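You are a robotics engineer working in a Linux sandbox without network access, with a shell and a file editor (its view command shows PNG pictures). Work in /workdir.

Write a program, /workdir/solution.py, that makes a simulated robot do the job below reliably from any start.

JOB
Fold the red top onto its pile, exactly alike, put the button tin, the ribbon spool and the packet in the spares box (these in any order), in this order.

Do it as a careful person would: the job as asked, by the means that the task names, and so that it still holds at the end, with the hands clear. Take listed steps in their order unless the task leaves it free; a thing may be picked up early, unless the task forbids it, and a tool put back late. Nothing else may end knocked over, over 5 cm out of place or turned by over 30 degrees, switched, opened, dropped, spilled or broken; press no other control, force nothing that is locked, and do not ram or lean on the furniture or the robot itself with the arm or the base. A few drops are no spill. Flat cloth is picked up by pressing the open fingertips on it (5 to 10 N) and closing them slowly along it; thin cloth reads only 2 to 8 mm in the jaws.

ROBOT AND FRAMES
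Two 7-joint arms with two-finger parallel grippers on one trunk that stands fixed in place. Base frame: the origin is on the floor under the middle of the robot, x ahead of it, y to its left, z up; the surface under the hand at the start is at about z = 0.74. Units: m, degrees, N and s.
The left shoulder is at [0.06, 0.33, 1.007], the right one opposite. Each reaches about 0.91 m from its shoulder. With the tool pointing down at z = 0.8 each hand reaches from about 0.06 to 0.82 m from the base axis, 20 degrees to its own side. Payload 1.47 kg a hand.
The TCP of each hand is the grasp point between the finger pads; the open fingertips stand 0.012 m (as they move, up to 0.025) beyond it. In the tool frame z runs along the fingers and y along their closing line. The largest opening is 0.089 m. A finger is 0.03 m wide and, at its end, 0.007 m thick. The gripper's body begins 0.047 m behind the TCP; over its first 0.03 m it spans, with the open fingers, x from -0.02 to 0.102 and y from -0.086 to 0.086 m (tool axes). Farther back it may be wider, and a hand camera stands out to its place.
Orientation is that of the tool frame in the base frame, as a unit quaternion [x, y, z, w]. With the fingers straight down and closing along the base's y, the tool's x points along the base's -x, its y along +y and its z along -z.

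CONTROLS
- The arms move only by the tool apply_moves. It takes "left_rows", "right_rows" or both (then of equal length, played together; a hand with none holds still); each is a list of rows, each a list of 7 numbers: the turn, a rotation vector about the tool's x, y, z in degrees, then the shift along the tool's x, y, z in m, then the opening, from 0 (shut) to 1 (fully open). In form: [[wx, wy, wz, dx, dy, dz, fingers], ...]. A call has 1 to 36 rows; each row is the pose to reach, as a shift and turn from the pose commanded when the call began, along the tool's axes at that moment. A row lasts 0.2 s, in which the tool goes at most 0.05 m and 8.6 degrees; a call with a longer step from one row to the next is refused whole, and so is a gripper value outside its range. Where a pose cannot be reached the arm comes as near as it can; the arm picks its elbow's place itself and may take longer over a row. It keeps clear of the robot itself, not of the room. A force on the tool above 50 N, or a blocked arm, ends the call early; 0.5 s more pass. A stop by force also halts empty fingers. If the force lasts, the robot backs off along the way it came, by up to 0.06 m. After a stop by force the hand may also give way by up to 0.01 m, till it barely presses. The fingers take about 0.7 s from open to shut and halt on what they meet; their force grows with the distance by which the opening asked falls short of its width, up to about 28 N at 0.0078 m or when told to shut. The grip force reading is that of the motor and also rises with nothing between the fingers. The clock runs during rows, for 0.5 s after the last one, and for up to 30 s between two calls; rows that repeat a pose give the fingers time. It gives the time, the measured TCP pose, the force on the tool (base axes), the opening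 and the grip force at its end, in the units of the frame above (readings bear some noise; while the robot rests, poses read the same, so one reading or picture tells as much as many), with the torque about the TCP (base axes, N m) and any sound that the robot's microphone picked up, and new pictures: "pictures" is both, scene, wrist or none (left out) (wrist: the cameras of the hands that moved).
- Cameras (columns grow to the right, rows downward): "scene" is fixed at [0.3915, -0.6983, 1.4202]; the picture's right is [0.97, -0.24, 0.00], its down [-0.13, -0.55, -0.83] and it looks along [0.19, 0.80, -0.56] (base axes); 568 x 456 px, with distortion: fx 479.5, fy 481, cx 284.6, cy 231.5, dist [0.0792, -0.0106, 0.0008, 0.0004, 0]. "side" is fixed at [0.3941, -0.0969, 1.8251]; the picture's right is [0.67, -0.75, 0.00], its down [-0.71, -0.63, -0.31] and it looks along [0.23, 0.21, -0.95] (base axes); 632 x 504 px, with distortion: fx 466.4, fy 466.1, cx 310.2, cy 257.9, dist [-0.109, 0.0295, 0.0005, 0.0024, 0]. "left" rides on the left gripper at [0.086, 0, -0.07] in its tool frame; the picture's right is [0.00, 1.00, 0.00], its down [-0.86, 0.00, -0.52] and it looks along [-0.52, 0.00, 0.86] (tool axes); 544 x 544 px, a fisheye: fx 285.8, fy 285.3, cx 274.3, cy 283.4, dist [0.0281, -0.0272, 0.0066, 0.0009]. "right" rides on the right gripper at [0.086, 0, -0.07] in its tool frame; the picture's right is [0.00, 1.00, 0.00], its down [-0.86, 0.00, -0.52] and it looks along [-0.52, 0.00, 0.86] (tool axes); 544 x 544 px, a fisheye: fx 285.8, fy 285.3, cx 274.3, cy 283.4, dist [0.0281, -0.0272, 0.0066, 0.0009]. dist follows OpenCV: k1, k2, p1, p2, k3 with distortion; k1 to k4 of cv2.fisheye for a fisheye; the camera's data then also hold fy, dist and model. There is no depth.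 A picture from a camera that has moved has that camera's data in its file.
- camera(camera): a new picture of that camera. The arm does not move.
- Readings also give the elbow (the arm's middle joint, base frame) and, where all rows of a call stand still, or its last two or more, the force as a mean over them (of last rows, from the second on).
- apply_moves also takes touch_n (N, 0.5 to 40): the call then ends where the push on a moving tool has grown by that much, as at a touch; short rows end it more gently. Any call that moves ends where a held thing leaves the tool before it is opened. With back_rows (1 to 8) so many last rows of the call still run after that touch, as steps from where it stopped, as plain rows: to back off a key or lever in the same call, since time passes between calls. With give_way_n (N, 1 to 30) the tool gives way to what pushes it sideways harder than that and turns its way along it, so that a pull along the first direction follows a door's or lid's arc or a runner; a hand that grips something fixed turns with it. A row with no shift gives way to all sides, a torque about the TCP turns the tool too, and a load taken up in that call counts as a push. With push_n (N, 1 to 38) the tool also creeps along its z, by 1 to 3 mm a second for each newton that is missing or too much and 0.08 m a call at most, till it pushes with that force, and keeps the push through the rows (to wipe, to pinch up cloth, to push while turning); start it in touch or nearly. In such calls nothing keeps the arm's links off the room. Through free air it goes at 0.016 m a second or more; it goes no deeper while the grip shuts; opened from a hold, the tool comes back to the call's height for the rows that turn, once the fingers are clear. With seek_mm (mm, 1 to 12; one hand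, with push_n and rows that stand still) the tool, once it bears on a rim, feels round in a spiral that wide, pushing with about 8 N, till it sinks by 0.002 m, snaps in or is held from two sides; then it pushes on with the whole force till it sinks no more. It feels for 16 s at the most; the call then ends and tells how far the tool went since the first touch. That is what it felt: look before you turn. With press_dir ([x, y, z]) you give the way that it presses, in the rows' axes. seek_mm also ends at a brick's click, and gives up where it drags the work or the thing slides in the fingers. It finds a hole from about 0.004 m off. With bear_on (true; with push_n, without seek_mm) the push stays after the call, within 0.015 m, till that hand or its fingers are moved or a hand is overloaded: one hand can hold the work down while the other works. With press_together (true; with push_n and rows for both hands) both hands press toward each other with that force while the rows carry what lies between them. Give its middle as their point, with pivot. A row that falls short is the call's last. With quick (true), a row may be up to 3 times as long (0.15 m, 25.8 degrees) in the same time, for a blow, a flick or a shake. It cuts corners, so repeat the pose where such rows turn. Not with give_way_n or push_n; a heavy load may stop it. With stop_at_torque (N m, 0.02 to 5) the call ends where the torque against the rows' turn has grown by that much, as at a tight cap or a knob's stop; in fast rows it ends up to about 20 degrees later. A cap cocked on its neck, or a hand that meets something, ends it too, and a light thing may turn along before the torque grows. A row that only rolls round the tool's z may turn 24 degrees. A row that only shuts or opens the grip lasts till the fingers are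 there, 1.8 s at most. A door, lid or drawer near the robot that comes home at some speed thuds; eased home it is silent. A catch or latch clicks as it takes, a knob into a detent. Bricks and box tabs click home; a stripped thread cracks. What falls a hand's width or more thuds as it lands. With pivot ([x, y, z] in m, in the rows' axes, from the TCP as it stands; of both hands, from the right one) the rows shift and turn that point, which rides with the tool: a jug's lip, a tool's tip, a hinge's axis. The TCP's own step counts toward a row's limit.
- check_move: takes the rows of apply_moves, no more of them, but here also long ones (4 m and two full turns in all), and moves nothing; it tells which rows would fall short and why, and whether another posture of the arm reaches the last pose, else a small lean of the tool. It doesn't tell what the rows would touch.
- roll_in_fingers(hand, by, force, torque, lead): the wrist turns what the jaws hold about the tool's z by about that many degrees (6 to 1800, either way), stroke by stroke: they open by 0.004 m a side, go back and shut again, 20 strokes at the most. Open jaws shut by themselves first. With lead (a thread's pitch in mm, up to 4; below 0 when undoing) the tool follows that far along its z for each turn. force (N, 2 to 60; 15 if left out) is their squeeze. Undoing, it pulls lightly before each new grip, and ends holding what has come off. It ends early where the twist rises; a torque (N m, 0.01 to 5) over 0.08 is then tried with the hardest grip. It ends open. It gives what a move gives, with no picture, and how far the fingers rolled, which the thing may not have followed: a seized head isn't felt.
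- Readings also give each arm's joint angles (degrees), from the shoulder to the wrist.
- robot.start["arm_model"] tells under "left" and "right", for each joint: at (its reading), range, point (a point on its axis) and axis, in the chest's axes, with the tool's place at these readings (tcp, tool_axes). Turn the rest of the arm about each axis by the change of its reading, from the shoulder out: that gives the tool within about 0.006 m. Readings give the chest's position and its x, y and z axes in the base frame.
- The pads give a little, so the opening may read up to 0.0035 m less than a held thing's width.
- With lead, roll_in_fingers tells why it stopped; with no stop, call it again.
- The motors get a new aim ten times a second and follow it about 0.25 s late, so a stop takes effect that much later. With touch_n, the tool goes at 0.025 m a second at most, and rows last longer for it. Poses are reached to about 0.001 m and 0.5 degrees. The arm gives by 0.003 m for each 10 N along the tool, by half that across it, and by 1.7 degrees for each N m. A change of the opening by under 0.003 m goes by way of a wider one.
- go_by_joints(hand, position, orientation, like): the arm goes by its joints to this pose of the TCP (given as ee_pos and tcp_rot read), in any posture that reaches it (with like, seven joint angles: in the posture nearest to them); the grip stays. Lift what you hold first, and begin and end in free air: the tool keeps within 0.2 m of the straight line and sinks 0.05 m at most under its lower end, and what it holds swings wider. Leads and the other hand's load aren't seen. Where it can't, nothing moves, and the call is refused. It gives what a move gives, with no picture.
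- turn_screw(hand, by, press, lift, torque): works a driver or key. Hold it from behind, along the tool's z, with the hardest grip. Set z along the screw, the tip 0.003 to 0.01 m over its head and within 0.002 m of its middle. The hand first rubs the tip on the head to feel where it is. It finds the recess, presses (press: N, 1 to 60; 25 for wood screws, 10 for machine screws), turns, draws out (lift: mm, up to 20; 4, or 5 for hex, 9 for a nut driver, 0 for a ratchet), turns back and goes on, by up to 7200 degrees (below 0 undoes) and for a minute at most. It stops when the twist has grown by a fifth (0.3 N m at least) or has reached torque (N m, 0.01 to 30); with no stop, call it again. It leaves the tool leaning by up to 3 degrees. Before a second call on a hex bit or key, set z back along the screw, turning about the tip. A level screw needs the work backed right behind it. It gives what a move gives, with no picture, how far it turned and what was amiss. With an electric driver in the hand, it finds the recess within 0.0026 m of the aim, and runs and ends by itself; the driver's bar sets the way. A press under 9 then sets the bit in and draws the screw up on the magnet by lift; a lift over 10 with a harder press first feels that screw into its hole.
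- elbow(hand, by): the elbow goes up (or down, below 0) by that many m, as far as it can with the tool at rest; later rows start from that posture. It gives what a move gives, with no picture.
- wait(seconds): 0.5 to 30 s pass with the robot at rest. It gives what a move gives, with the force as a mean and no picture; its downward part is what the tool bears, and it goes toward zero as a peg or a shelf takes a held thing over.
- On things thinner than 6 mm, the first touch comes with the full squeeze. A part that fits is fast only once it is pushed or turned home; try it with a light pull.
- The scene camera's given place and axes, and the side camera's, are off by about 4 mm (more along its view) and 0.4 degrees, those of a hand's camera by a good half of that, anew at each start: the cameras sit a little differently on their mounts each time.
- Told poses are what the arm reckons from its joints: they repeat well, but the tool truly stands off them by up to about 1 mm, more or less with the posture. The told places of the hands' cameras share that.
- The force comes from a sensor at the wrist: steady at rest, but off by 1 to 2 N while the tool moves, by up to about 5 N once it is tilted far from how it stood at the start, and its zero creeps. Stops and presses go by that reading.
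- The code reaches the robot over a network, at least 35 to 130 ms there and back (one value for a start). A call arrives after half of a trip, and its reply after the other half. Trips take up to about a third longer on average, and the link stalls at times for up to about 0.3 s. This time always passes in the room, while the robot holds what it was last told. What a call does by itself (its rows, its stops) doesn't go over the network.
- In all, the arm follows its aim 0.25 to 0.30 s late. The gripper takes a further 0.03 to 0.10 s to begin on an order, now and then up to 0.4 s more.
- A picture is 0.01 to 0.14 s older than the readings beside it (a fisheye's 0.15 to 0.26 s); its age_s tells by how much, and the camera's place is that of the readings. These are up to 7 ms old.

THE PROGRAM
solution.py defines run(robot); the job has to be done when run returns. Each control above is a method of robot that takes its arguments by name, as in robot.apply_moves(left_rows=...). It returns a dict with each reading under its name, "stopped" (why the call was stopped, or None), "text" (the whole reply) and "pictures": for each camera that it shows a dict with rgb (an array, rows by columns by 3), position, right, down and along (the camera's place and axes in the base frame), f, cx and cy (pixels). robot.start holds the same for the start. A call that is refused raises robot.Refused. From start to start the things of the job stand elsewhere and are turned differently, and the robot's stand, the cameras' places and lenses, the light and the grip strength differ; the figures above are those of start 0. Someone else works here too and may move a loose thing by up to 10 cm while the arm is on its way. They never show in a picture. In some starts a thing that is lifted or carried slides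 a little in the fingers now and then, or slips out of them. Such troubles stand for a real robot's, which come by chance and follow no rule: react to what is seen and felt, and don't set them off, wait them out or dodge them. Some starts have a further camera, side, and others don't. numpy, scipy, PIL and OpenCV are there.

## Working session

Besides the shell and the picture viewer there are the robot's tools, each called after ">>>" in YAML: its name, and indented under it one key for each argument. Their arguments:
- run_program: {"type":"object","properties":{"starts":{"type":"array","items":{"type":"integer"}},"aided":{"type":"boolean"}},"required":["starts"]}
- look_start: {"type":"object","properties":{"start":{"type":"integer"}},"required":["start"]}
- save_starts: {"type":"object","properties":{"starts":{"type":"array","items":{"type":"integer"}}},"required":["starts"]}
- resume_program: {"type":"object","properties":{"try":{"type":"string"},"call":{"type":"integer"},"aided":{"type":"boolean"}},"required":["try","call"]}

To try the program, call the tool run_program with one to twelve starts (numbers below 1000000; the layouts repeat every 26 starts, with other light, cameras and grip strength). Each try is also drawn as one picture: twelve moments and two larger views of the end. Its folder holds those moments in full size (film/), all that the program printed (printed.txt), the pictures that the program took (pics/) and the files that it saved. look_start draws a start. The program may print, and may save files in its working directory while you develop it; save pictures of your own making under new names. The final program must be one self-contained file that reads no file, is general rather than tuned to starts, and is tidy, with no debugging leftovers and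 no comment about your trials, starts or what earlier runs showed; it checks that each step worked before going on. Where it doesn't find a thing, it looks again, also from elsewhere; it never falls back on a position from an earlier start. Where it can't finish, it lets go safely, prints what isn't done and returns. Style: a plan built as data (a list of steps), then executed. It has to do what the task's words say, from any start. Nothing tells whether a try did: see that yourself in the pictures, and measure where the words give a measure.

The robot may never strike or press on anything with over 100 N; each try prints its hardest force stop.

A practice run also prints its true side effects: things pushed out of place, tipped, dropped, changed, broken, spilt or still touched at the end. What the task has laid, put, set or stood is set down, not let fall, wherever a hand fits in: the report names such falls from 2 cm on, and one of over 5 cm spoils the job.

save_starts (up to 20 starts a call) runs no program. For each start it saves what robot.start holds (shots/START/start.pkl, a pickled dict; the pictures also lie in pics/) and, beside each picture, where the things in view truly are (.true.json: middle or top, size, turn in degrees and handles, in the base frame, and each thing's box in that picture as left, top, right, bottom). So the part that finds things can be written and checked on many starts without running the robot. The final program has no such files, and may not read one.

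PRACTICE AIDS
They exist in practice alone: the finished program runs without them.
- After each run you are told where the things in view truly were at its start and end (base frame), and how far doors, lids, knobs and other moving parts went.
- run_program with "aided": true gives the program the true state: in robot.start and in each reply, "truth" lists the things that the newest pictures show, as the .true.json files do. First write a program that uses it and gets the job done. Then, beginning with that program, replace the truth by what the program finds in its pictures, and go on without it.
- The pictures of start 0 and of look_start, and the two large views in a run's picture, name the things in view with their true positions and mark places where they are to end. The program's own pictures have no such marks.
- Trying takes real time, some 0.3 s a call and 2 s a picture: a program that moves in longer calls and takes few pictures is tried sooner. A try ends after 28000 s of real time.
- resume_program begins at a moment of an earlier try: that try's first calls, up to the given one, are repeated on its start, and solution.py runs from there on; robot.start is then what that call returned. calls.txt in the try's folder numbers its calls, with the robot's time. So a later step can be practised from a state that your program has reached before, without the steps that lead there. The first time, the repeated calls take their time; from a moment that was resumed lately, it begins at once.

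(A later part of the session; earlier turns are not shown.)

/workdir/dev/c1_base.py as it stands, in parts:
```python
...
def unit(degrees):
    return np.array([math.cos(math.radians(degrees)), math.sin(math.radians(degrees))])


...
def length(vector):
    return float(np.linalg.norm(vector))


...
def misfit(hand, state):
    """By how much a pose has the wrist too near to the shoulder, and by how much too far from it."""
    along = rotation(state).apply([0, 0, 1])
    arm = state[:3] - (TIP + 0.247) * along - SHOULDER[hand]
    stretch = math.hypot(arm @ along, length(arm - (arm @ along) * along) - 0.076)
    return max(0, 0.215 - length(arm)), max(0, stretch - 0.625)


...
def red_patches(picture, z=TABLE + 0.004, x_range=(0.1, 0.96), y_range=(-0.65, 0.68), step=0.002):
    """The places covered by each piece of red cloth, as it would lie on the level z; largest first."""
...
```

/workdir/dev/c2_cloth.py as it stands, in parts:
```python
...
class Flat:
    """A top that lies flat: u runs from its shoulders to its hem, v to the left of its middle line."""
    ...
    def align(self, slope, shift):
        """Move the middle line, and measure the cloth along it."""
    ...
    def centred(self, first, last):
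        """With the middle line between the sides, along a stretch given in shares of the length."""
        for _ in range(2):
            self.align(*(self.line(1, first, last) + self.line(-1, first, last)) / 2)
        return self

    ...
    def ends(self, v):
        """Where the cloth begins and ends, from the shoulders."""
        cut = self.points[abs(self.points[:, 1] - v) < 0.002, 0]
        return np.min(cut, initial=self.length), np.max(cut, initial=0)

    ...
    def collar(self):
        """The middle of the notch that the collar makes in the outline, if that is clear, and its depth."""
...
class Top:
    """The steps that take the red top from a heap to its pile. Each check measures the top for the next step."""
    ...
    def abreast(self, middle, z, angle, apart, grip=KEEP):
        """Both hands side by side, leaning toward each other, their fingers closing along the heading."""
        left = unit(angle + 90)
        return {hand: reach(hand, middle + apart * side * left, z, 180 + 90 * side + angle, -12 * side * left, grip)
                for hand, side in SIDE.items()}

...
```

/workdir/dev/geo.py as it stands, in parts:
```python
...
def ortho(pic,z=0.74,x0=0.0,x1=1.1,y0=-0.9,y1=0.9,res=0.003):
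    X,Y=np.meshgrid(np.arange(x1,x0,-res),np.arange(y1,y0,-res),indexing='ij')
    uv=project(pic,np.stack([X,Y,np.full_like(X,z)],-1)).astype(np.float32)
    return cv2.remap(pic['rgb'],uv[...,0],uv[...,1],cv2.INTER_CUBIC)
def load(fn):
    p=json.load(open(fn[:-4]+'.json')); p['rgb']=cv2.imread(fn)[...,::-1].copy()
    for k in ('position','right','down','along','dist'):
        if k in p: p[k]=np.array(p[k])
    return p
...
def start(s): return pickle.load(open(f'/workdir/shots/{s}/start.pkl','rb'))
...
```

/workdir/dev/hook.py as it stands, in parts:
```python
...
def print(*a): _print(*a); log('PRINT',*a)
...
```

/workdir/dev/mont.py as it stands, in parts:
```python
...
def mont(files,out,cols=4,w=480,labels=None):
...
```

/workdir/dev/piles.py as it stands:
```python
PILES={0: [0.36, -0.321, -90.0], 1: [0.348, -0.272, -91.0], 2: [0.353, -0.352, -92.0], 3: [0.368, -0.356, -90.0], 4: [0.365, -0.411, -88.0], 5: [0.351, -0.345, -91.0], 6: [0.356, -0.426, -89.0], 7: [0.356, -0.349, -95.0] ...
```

View /workdir/dev/a.png

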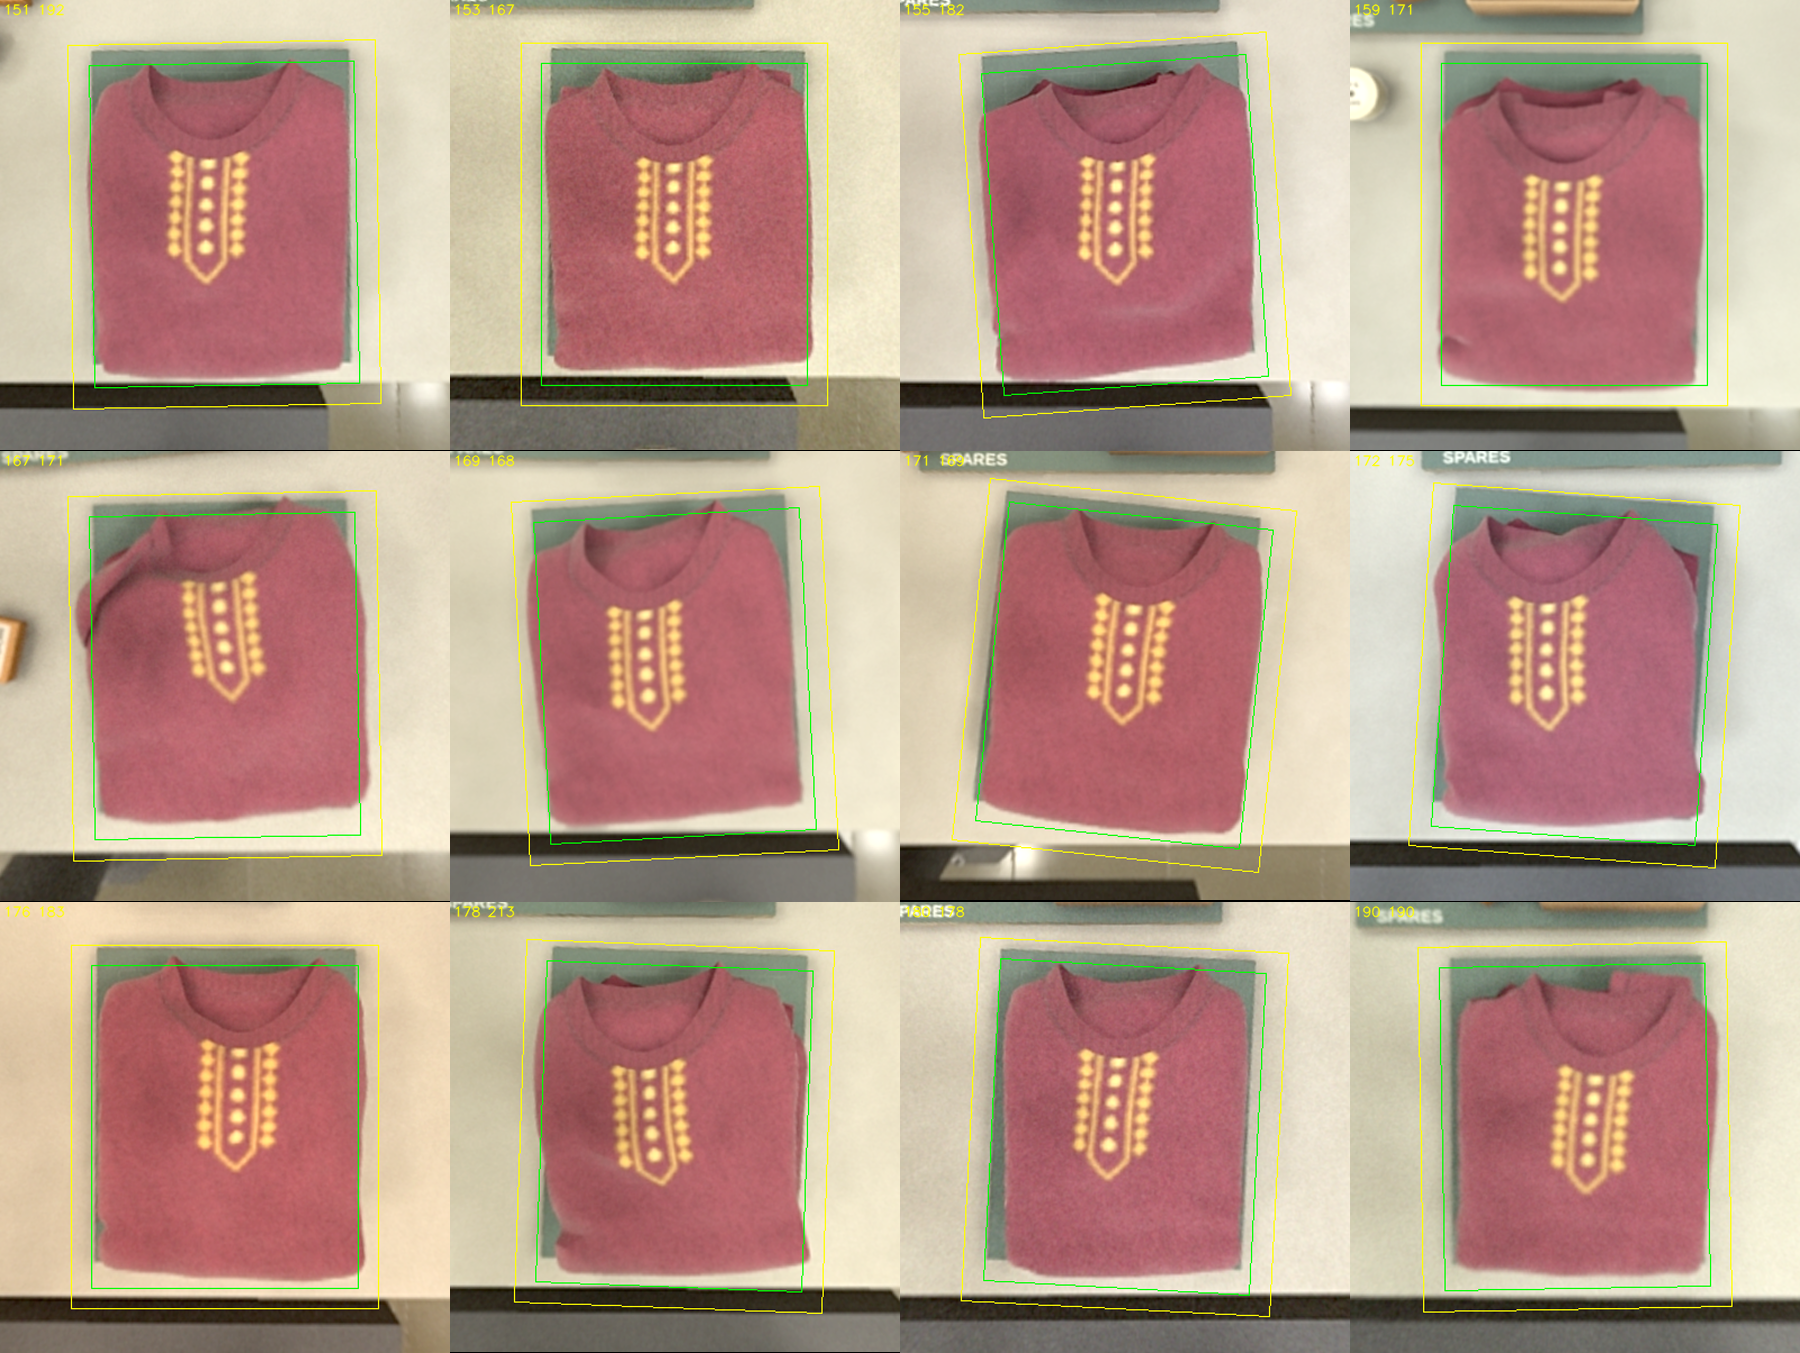

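View /workdir/dev/b.png

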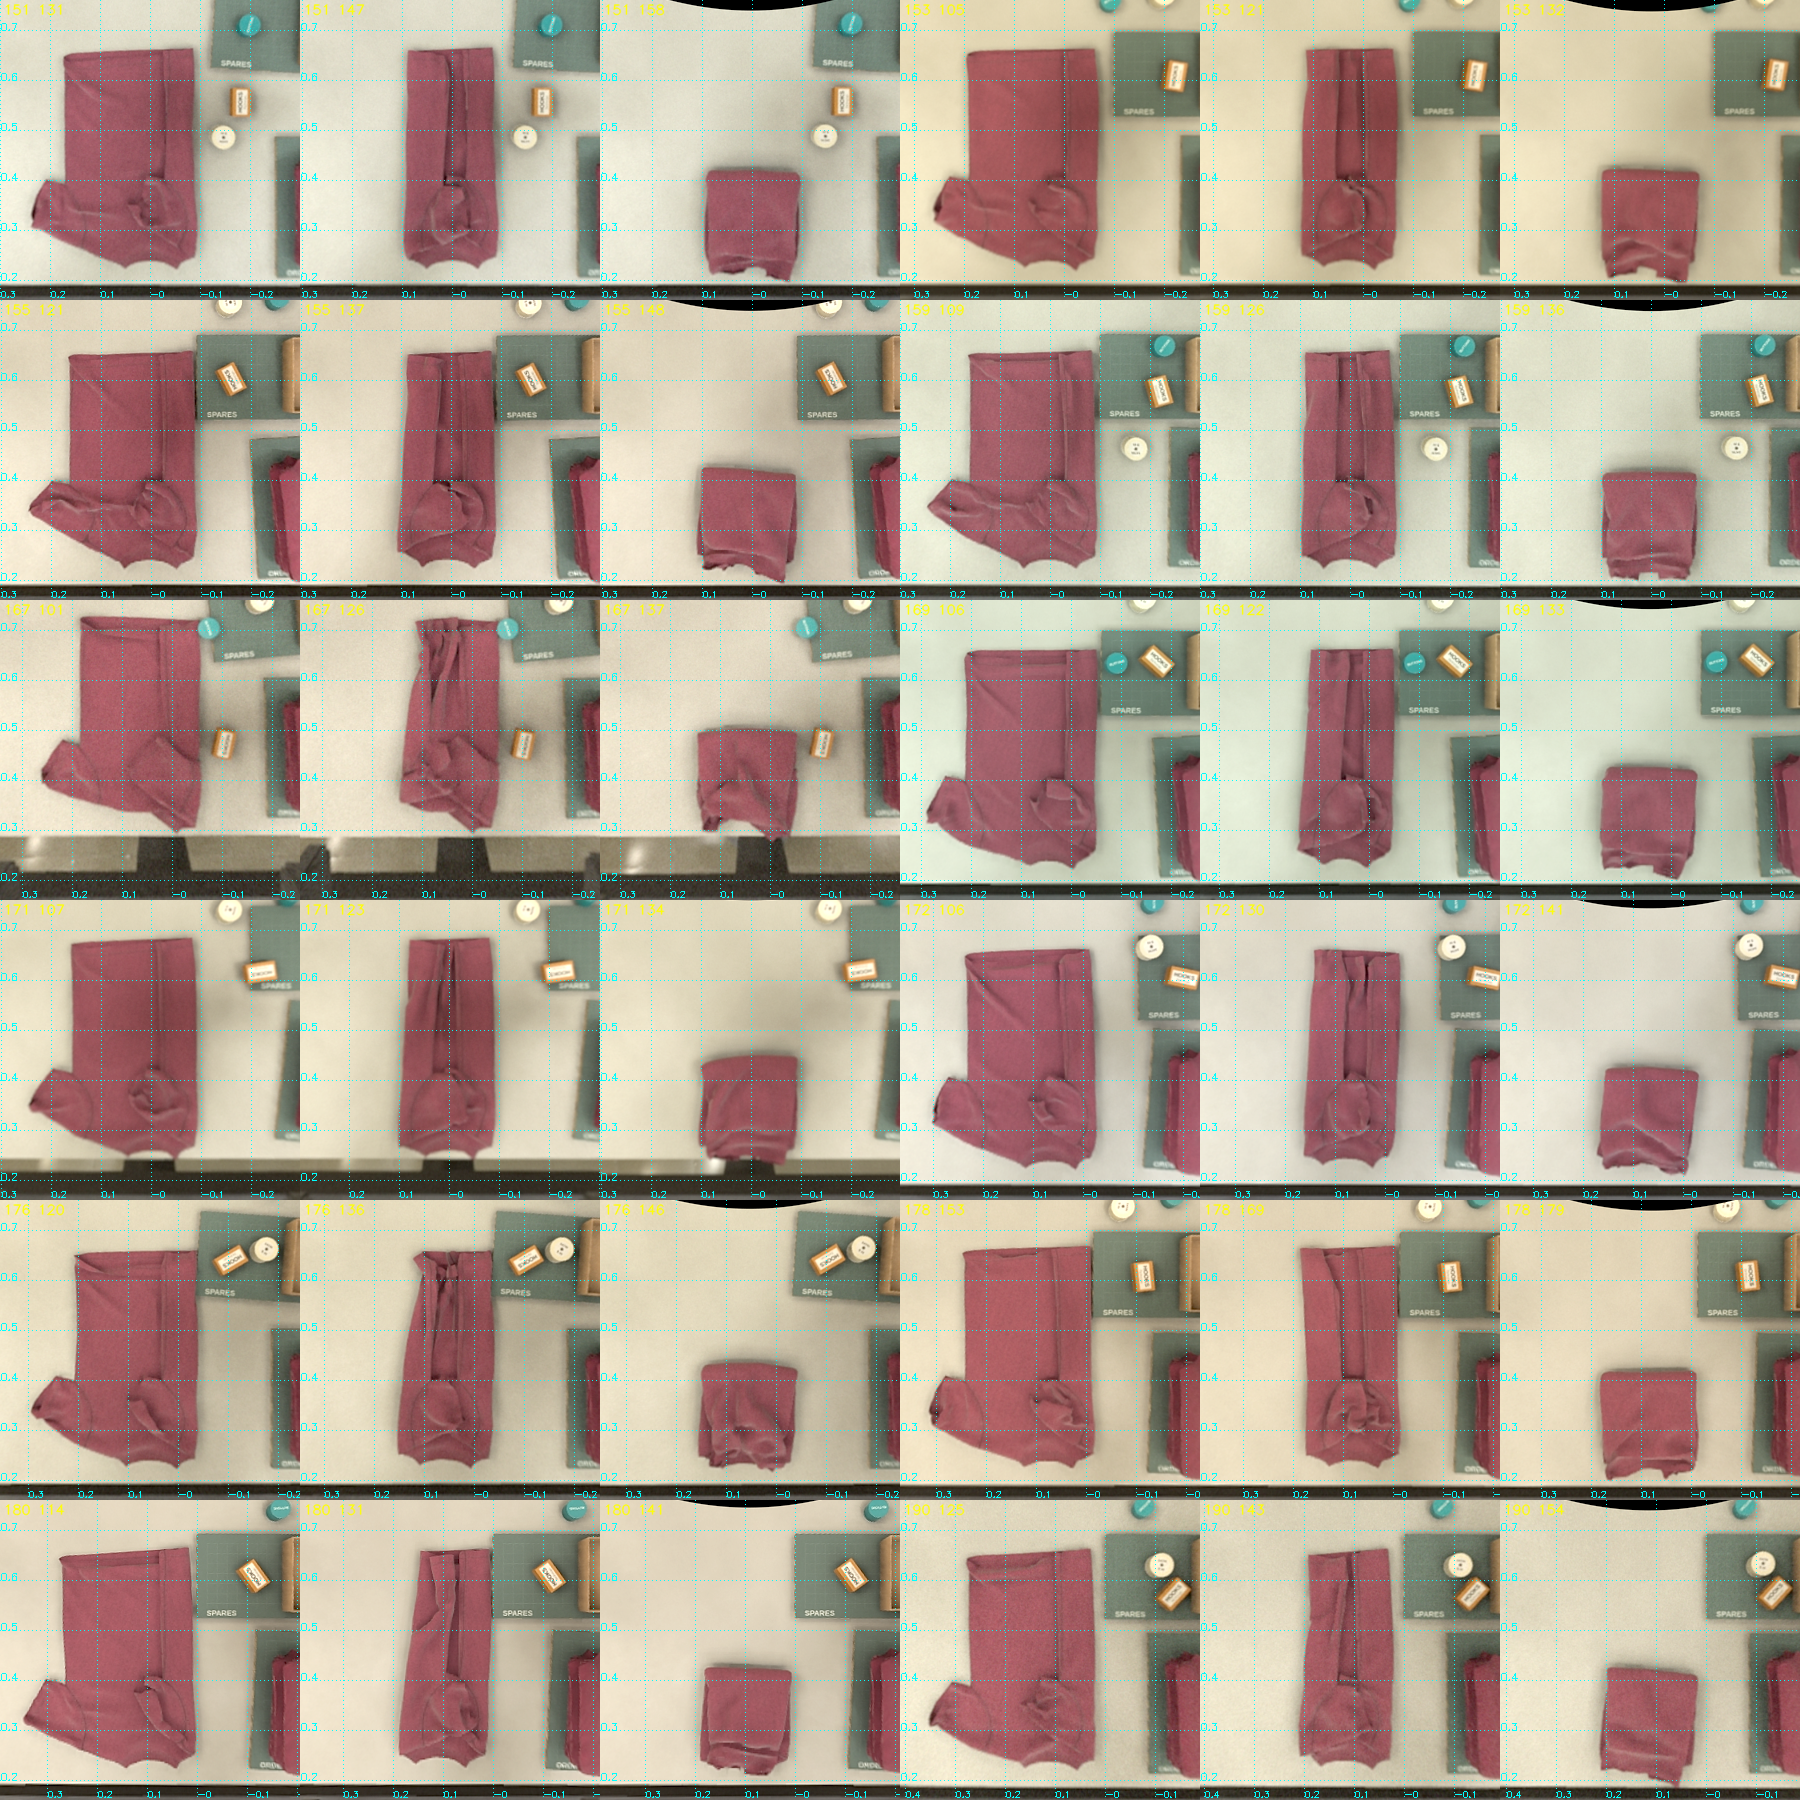

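```bash
cd /workdir/dev; W=360 python show.py 039 0,1,2,3,4 167,176,172; cat > t_fd.py <<'EOF'
import sys,re
from geo import *
G={}; exec(''.join(open(f).read() for f in ('c1_base.py','c1b_things.py','c3_spares.py','c2_cloth.py')),G); globals().update({k:v for k,v in G.items() if k not in('project',)})
exec(open('piles.py').read())
pos=lambda f:np.array(json.load(open(f[:-3]+'json'))['position'])
def stage(d,k):
    l=[f for f in sorted(glob.glob(d+'/pics/*_left.png'))[1:] if pos(f)[2]>1.21][2:]; l=[f for i,f in enumerate(l) if i==0 or int(f[-12:-9])>int(l[i-1][-12:-9])+1]
    return l[k]
def flat(d,k):
    s=int(re.search(r'start(\d+)',d).group(1)); P=PILES[s%26]
    q=[q for q in red_patches(load(stage(d,k))) if length(q.mean(0)-P[:2])>0.2][0]
    t=Flat(q,-10).centred(0.55,0.85); t.align(0,t.collar()[0]); return s,t
if __name__=='__main__':
  for r in sys.argv[1:]:
    for d in sorted(glob.glob(f'/workdir/runs/{r}_start*')):
        s,t=flat(d,2)
        print(r,s,'len %.3f col %.4f'%(t.length,t.collar()[1]),[round(1000*t.ends(v)[0]) for v in (-0.15,-0.11,-0.08,-0.05,0,0.05,0.08,0.11,0.15)])
EOF
python t_fd.py 033 035 039
```

```text
033 130 len 0.437 col 0.0145 [50, 31, 19, 0, 16, 1, 23, 36, 53]
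033 131 len 0.439 col 0.0095 [53, 36, 24, 9, 17, 16, 26, 33, 43]
033 132 len 0.435 col 0.0097 [52, 34, 22, 1, 11, 0, 18, 29, 46]
033 133 len 0.432 col 0.0124 [50, 33, 20, 1, 15, 0, 25, 41, 52]
033 134 len 0.434 col 0.0121 [48, 30, 19, 0, 13, 1, 18, 31, 53]
033 135 len 0.439 col 0.0109 [54, 37, 23, 0, 15, 4, 22, 33, 47]
033 136 len 0.439 col 0.0132 [43, 29, 19, 0, 18, 5, 27, 41, 59]
033 138 len 0.431 col 0.0136 [42, 28, 15, 0, 18, 4, 26, 39, 66]
033 141 len 0.362 col 0.0135 [49, 28, 18, 0, 21, 11, 32, 51, 64]
033 145 len 0.433 col 0.0108 [48, 30, 17, 1, 12, 2, 17, 33, 57]
033 152 len 0.437 col 0.0124 [57, 38, 22, 4, 13, 7, 19, 30, 43]
033 154 len 0.433 col 0.0124 [52, 31, 17, 0, 14, 0, 17, 32, 54]
035 137 len 0.432 col 0.0135 [47, 30, 16, 0, 19, 8, 24, 42, 62]
035 139 len 0.437 col 0.0112 [53, 38, 21, 1, 12, 0, 17, 30, 51]
035 140 len 0.434 col 0.0090 [52, 32, 20, 0, 10, 0, 16, 33, 51]
035 142 len 0.429 col 0.0114 [46, 32, 19, 0, 13, 2, 18, 31, 55]
035 143 len 0.413 col 0.0103 [48, 32, 21, 6, 15, 8, 23, 35, 44]
035 144 len 0.404 col 0.0092 [52, 49, 32, 14, 14, 2, 19, 30, 39]
035 146 len 0.429 col 0.0073 [59, 37, 22, 0, 18, 20, 29, 36, 50]
035 147 len 0.439 col 0.0115 [56, 38, 24, 6, 16, 8, 20, 32, 43]
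035 148 len 0.439 col 0.0111 [50, 32, 21, 0, 12, 4, 19, 30, 46]
035 149 len 0.436 col 0.0102 [53, 34, 20, 0, 12, 1, 16, 28, 48]
035 150 len 0.432 col 0.0104 [56, 36, 21, 2, 13, 0, 19, 34, 57]
035 164 len 0.439 col 0.0131 [51, 30, 16, 2, 19, 9, 28, 42, 61]
039 151 len 0.440 col 0.0107 [56, 35, 22, 0, 14, 2, 16, 29, 47]
039 153 len 0.439 col 0.0109 [52, 34, 20, 0, 14, 4, 19, 30, 48]
039 155 len 0.432 col 0.0128 [51, 32, 19, 1, 16, 1, 21, 34, 57]
039 159 len 0.432 col 0.0130 [54, 36, 22, 3, 17, 0, 21, 37, 55]
039 167 len 0.422 col 0.0127 [41, 24, 10, 8, 34, 35, 41, 49, 59]
039 169 len 0.439 col 0.0096 [64, 41, 26, 11, 14, 9, 19, 30, 41]
039 171 len 0.428 col 0.0085 [44, 28, 18, 7, 21, 35, 40, 50, 66]
039 172 len 0.440 col 0.0127 [55, 37, 23, 2, 15, 3, 20, 31, 46]
039 176 len 0.434 col 0.0105 [52, 37, 21, 0, 12, 0, 18, 28, 43]
039 178 len 0.442 col 0.0095 [63, 41, 24, 6, 11, 6, 21, 32, 42]
039 180 len 0.437 col 0.0118 [67, 39, 22, 0, 14, 1, 15, 26, 42]
039 190 len 0.436 col 0.0111 [53, 33, 19, 0, 16, 6, 19, 30, 43]
```

View /workdir/dev/a.png

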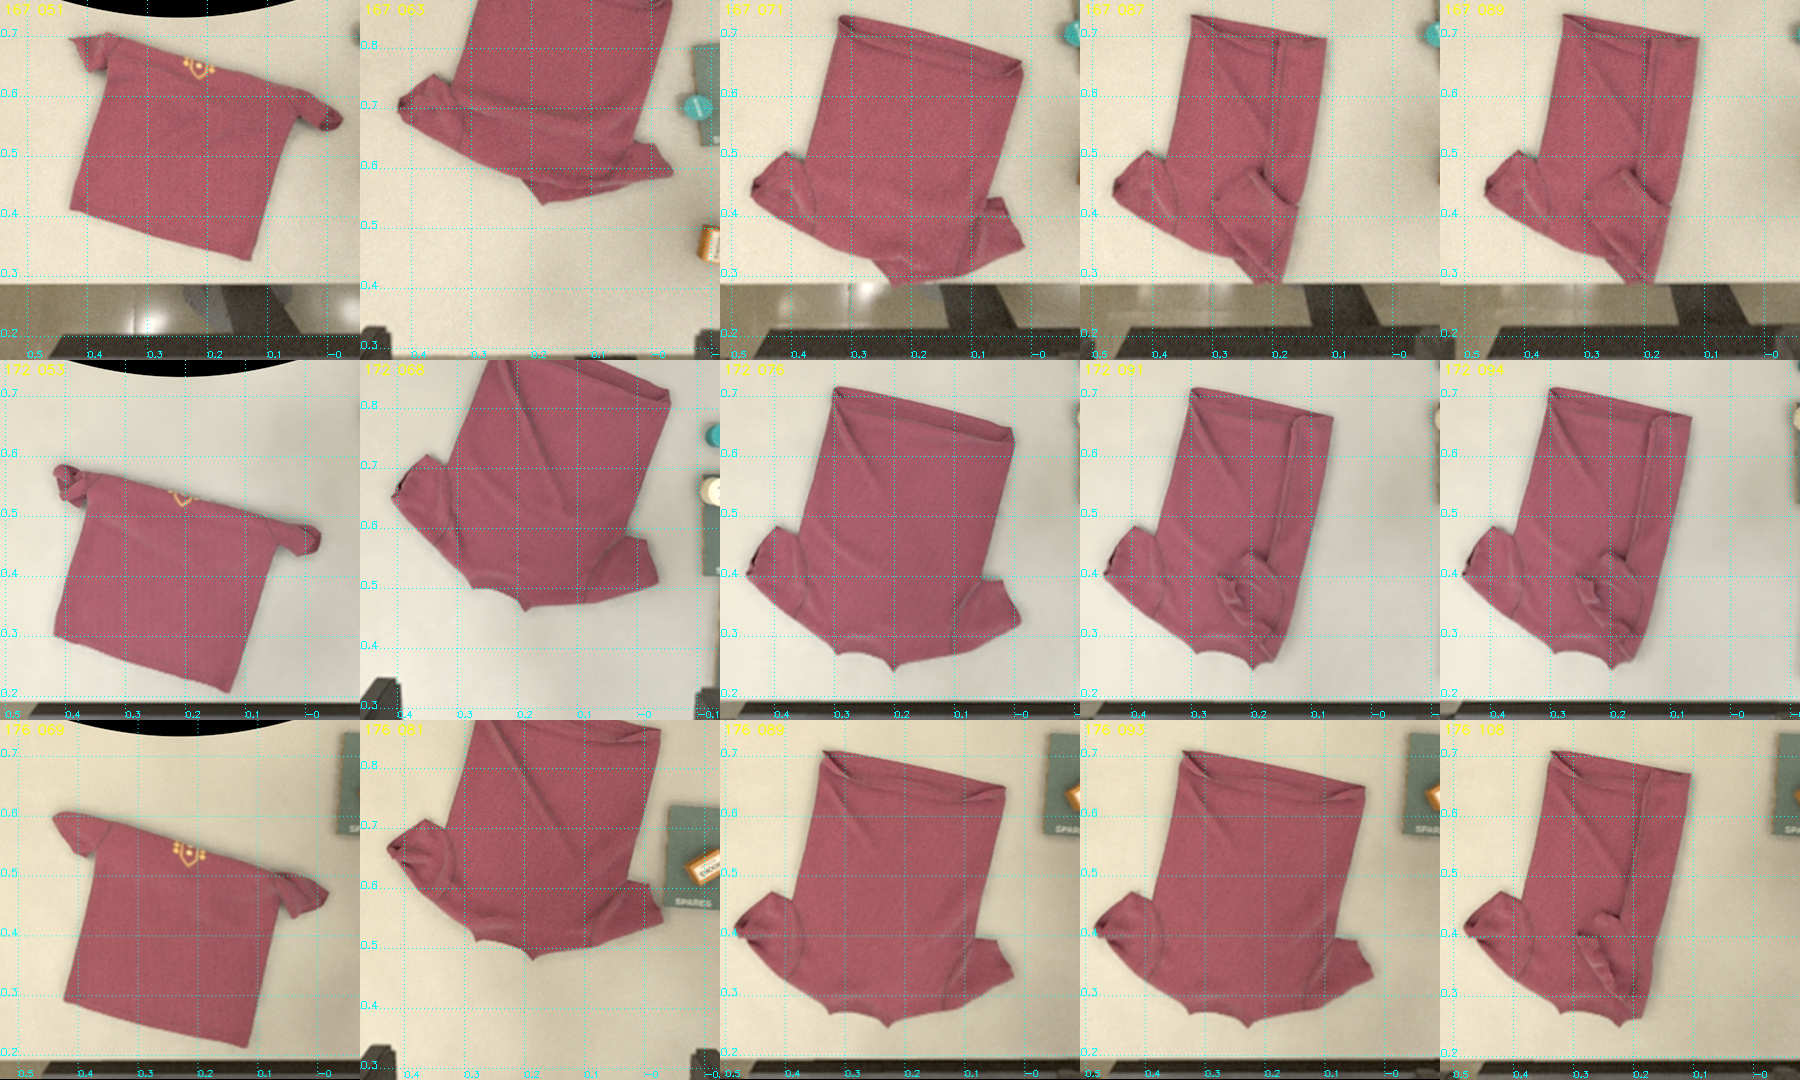

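```bash
cd /workdir/dev; python - <<'EOF'
from geo import *; from mont import mont; from fin import fin,br,PILES
d='../runs/039_start167'; pos=lambda f:np.array(json.load(open(f[:-3]+'json'))['position'])
A=[];L=[]
F=sorted(glob.glob(d+'/pics/*_right.png')+glob.glob(d+'/pics/*_left.png'))
print([f[-13:-4] for f in F])
for f in F:
    n=int(f.split('/')[-1][:3])
    if n in (10,11,51,63,101,126,137) or (138<n<175):
        A.append(br(ortho(load(f),z=0.811,x0=0.3,x1=0.64,y0=-0.47,y1=-0.13,res=0.001)[...,::-1])); L.append(f.split('/')[-1])
mont(A,'a.png',6,300,L)
EOF
```

```text
['/000_left', '000_right', '005_right', '007_right', '010_right', '/012_left', '014_right', '018_right', '031_right', '/034_left', '/051_left', '/063_left', '/071_left', '/072_left', '/087_left', '/089_left', '/091_left', '/101_left', '/115_left', '/126_left', '/137_left', '139_right', '141_right', '154_right', '156_right', '169_right', '171_right', '173_right', '177_right', '188_right', '190_right', '193_right', '204_right', '205_right', '209_right', '220_right']
```

View /workdir/dev/a.png

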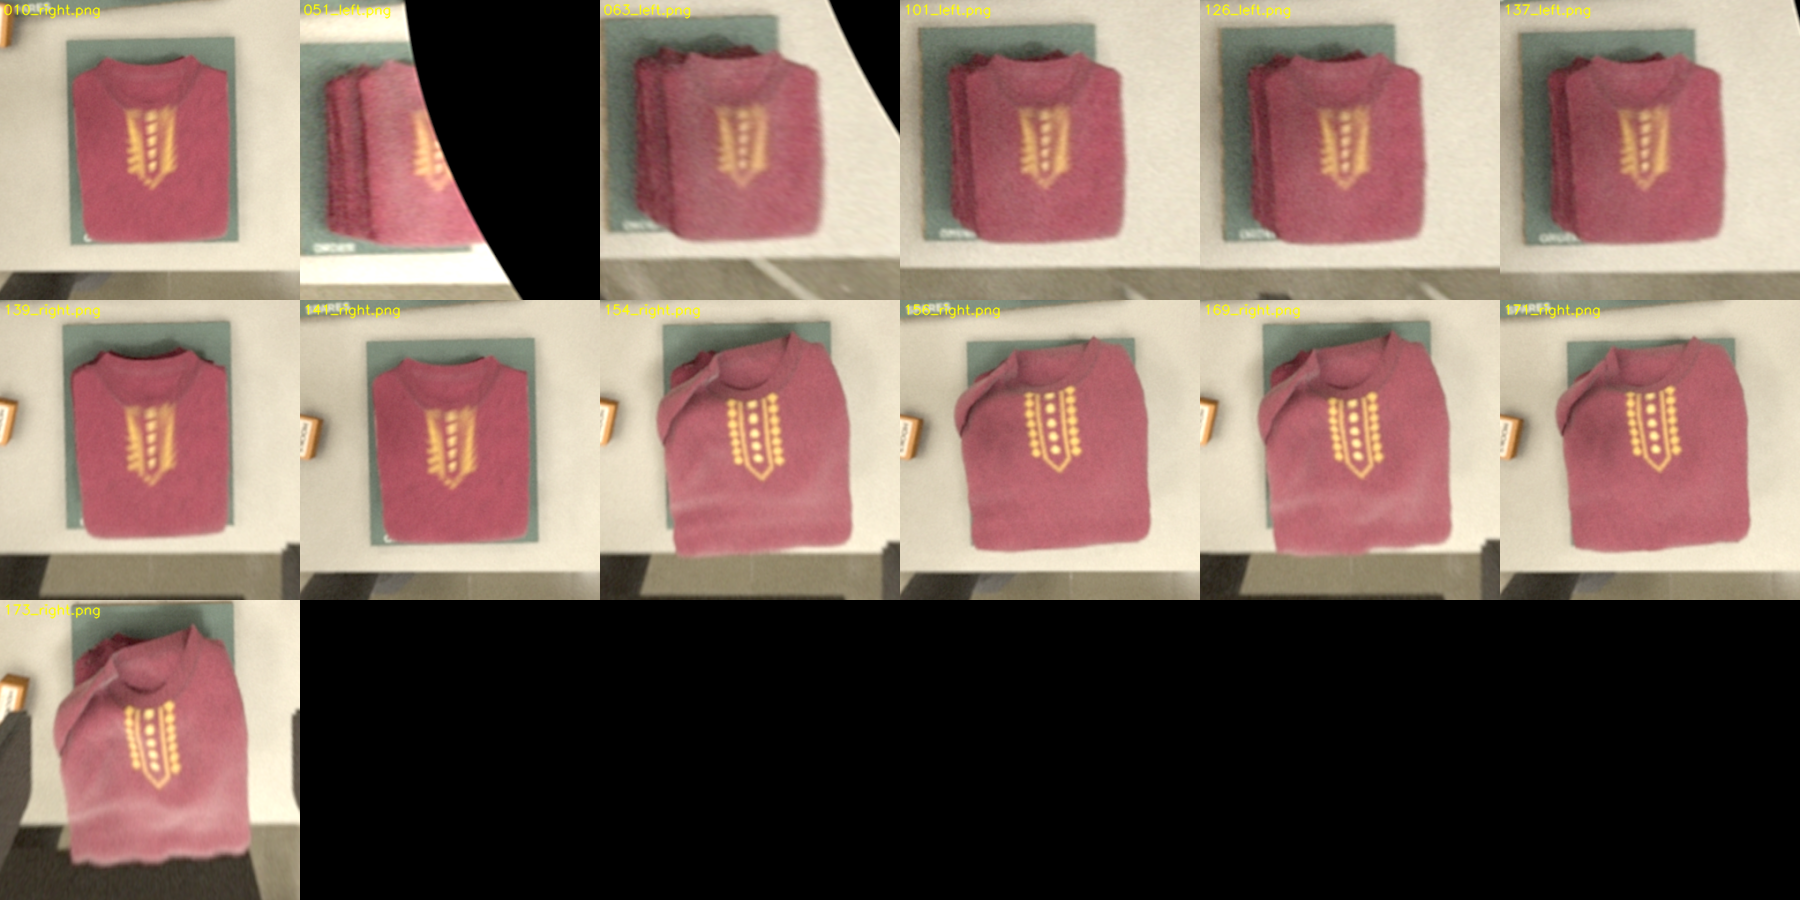

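```bash
cd /workdir/dev; python - <<'EOF'
from t_fd import *
T=Top(None,None)
for s in (11,15,12,6,4,8):
    P=PILES[s]; a=P[2]+90-1.5; goal=np.array(P[:2])+(0.012,-0.002)
    for x,z in ((0.15,0.238),(0.15,0.191),(0.085,0.173),(0.008,0.108),(-0.073,0.028)):
        m=goal+x*unit(a); q=T.abreast(m,0.811+z,a,0.07)['left']
        print(s,x,z,'short',np.round(1000*(q[:2]-m-0.07*unit(a+90))),'lean',np.round(q[4:6]),'misfit %.3f'%misfit('left',q)[1])
EOF
sed -n 118,135p ../runs/039_start167/calls.txt | tr '\n' ';'; ls ../runs/039_start167/film
```

```text
11 0.15 0.238 short [ 0. -0.] lean [ 20. -32.] misfit 0.000
11 0.15 0.191 short [ 0. -0.] lean [ 17. -29.] misfit 0.000
11 0.085 0.173 short [ 0. -0.] lean [  9. -22.] misfit 0.000
11 0.008 0.108 short [-0. -0.] lean [ -0. -12.] misfit 0.000
11 -0.073 0.028 short [-0. -0.] lean [ -0. -12.] misfit 0.000
15 0.15 0.238 short [-0.  0.] lean [ 21. -40.] misfit 0.000
15 0.15 0.191 short [-0.  0.] lean [ 19. -39.] misfit 0.000
15 0.085 0.173 short [-0.  0.] lean [ 10. -28.] misfit 0.000
15 0.008 0.108 short [-0.  0.] lean [  1. -17.] misfit 0.000
15 -0.073 0.028 short [-0.  0.] lean [ -2. -12.] misfit 0.000
12 0.15 0.238 short [ 0. -0.] lean [ 18. -40.] misfit 0.000
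12 0.15 0.191 short [ 0. -0.] lean [ 16. -37.] misfit 0.000
12 0.085 0.173 short [ 0. -0.] lean [  9. -29.] misfit 0.000
12 0.008 0.108 short [ 0. -0.] lean [  3. -19.] misfit 0.000
12 -0.073 0.028 short [ 0. -0.] lean [ -1. -12.] misfit 0.000
6 0.15 0.238 short [ 0. -0.] lean [ 18. -39.] misfit 0.000
6 0.15 0.191 short [ 0. -0.] lean [ 15. -35.] misfit 0.000
6 0.085 0.173 short [-0. -0.] lean [  9. -28.] misfit 0.000
6 0.008 0.108 short [-0. -0.] lean [  2. -17.] misfit 0.000
6 -0.073 0.028 short [-0. -0.] lean [ -0. -12.] misfit 0.000
4 0.15 0.238 short [-0. -0.] lean [ 17. -37.] misfit 0.000
4 0.15 0.191 short [-0. -0.] lean [ 15. -33.] misfit 0.000
4 0.085 0.173 short [-0. -0.] lean [  8. -26.] misfit 0.000
4 0.008 0.108 short [-0. -0.] lean [  2. -16.] misfit 0.000
4 -0.073 0.028 short [-0. -0.] lean [  0. -12.] misfit 0.000
8 0.15 0.238 short [0. 0.] lean [ -0. -12.] misfit 0.000
8 0.15 0.191 short [0. 0.] lean [ -0. -12.] misfit 0.000
8 0.085 0.173 short [-0. -0.] lean [ -0. -12.] misfit 0.000
8 0.008 0.108 short [-0. -0.] lean [ -0. -12.] misfit 0.000
8 -0.073 0.028 short [-0. -0.] lean [ -0. -12.] misfit 0.000
118 255.8 s apply_moves;119 258.6 s apply_moves;120 262.1 s apply_moves;121 265.7 s apply_moves;122 268.2 s apply_moves;123 270.4 s apply_moves;124 273.4 s apply_moves;125 273.6 s camera;126 275.0 s apply_moves;127 275.1 s camera;128 276.9 s apply_moves;129 278.4 s apply_moves;130 279.4 s apply_moves;131 280.9 s apply_moves;132 282.4 s apply_moves;133 283.4 s apply_moves;134 285.6 s apply_moves;135 287.1 s apply_moves;00_0s.png
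01_22s.png
02_51s.png
03_73s.png
04_97s.png
05_120s.png
06_159s.png
07_192s.png
08_227s.png
09_268s.png
10_337s.png
11_397s.png
```

```bash
cd /workdir/dev; ls; wc -l c*.py ../solution.py; cat c4_plan.py
```

```text
a.png
b.png
bite.py
c1_base.py
c1b_things.py
c2_cloth.py
c3_spares.py
c4_plan.py
crop.py
dg.sh
dig.py
dry.sh
e21.py
e22.py
e23.py
e24.py
e25.py
e26.py
e27.py
e28.py
e28t.py
ed.py
fake.py
fin.py
final.py
geo.py
hem.py
hem0.py
hook.py
keys.py
kin.py
lib.py
mk.sh
mkkeys.py
mont.py
old
ov.py
piles.py
sc.py
show.py
sr.py
t_b2.py
t_board.py
t_c2.py
t_col.py
t_e2.py
t_edge.py
t_fd.py
t_feat.py
t_feat2.py
t_feat3.py
t_heap.py
t_on.py
t_pile.py
t_sp.py
t_st.py
t_things.py
var.sh
x1.py
   323 c1_base.py
   111 c1b_things.py
   407 c2_cloth.py
   185 c3_spares.py
    58 c4_plan.py
     5 crop.py
  1051 ../solution.py
  2140 total


# ---------------------------------------------------------------- the plan

Step = namedtuple("Step", "what act check arguments", defaults=[()])
TRIES = 4


def plan(arms):
    table = Table(arms)
    top = Top(arms, table)
    return [
        Step("find the red top, its pile and the spares", top.survey, top.is_found),
        Step("make room for folding", table.clear, table.is_clear, [top.needs]),
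        Step("spread the top out", top.spread, top.is_spread),
        Step("turn it face down", top.turn_over, top.is_face_down),
        Step("draw it near", top.draw_near, top.is_near),
        Step("smooth it", top.smooth, top.is_near),
        Step("fold in the right side", top.fold_side, top.is_side_in, [SIDE["right"]]),
        Step("bring in the right corner", top.fold_corner, top.is_corner_in, [SIDE["right"]]),
        Step("slide the top to the middle", top.slide_over, top.is_in_middle),
        Step("fold in the left side", top.fold_side, top.is_side_in, [SIDE["left"]]),
        Step("bring in the left corner", top.fold_corner, top.is_corner_in, [SIDE["left"]]),
        Step("fold the top in half", top.halve, top.is_halved),
        Step("lay it on its pile", top.stack, top.is_stacked),
        Step("pat it flat", top.pat, top.is_neat),
        *[Step(f"put the {thing.name} in the spares box", table.put_away, table.is_boxed, [thing]) for thing in table.spares],
    ]


def attempt(arms, step, action):
    """Run a step's action or check; after trouble, let go safely."""
    try:
        return action(*step.arguments)
    except (Trouble, arms.robot.Refused, ValueError, IndexError) as trouble:
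        print(f"{step.what}: {trouble}")
        arms.let_go()
        return False


def holds(arms, step):
    """Whether a step's check passes, at the first look or at a second one."""
    return any(attempt(arms, step, step.check) for _ in range(2))


def run(robot):
    """Do the steps in order. Where a check fails, go on after the last step whose check still holds."""
    arms = Arms(robot)
    steps = plan(arms)
    tries, done = [0] * len(steps), 0
    while done < len(steps) and tries[done] < TRIES:
        tries[done] += 1
        attempt(arms, steps[done], steps[done].act)
        done += 1
        while done > 0 and not holds(arms, steps[done - 1]):
            done -= 1
    arms.let_go()
    print("Not done: " + "; ".join(step.what for step in steps[done:]) if steps[done:] else "All done.")
```

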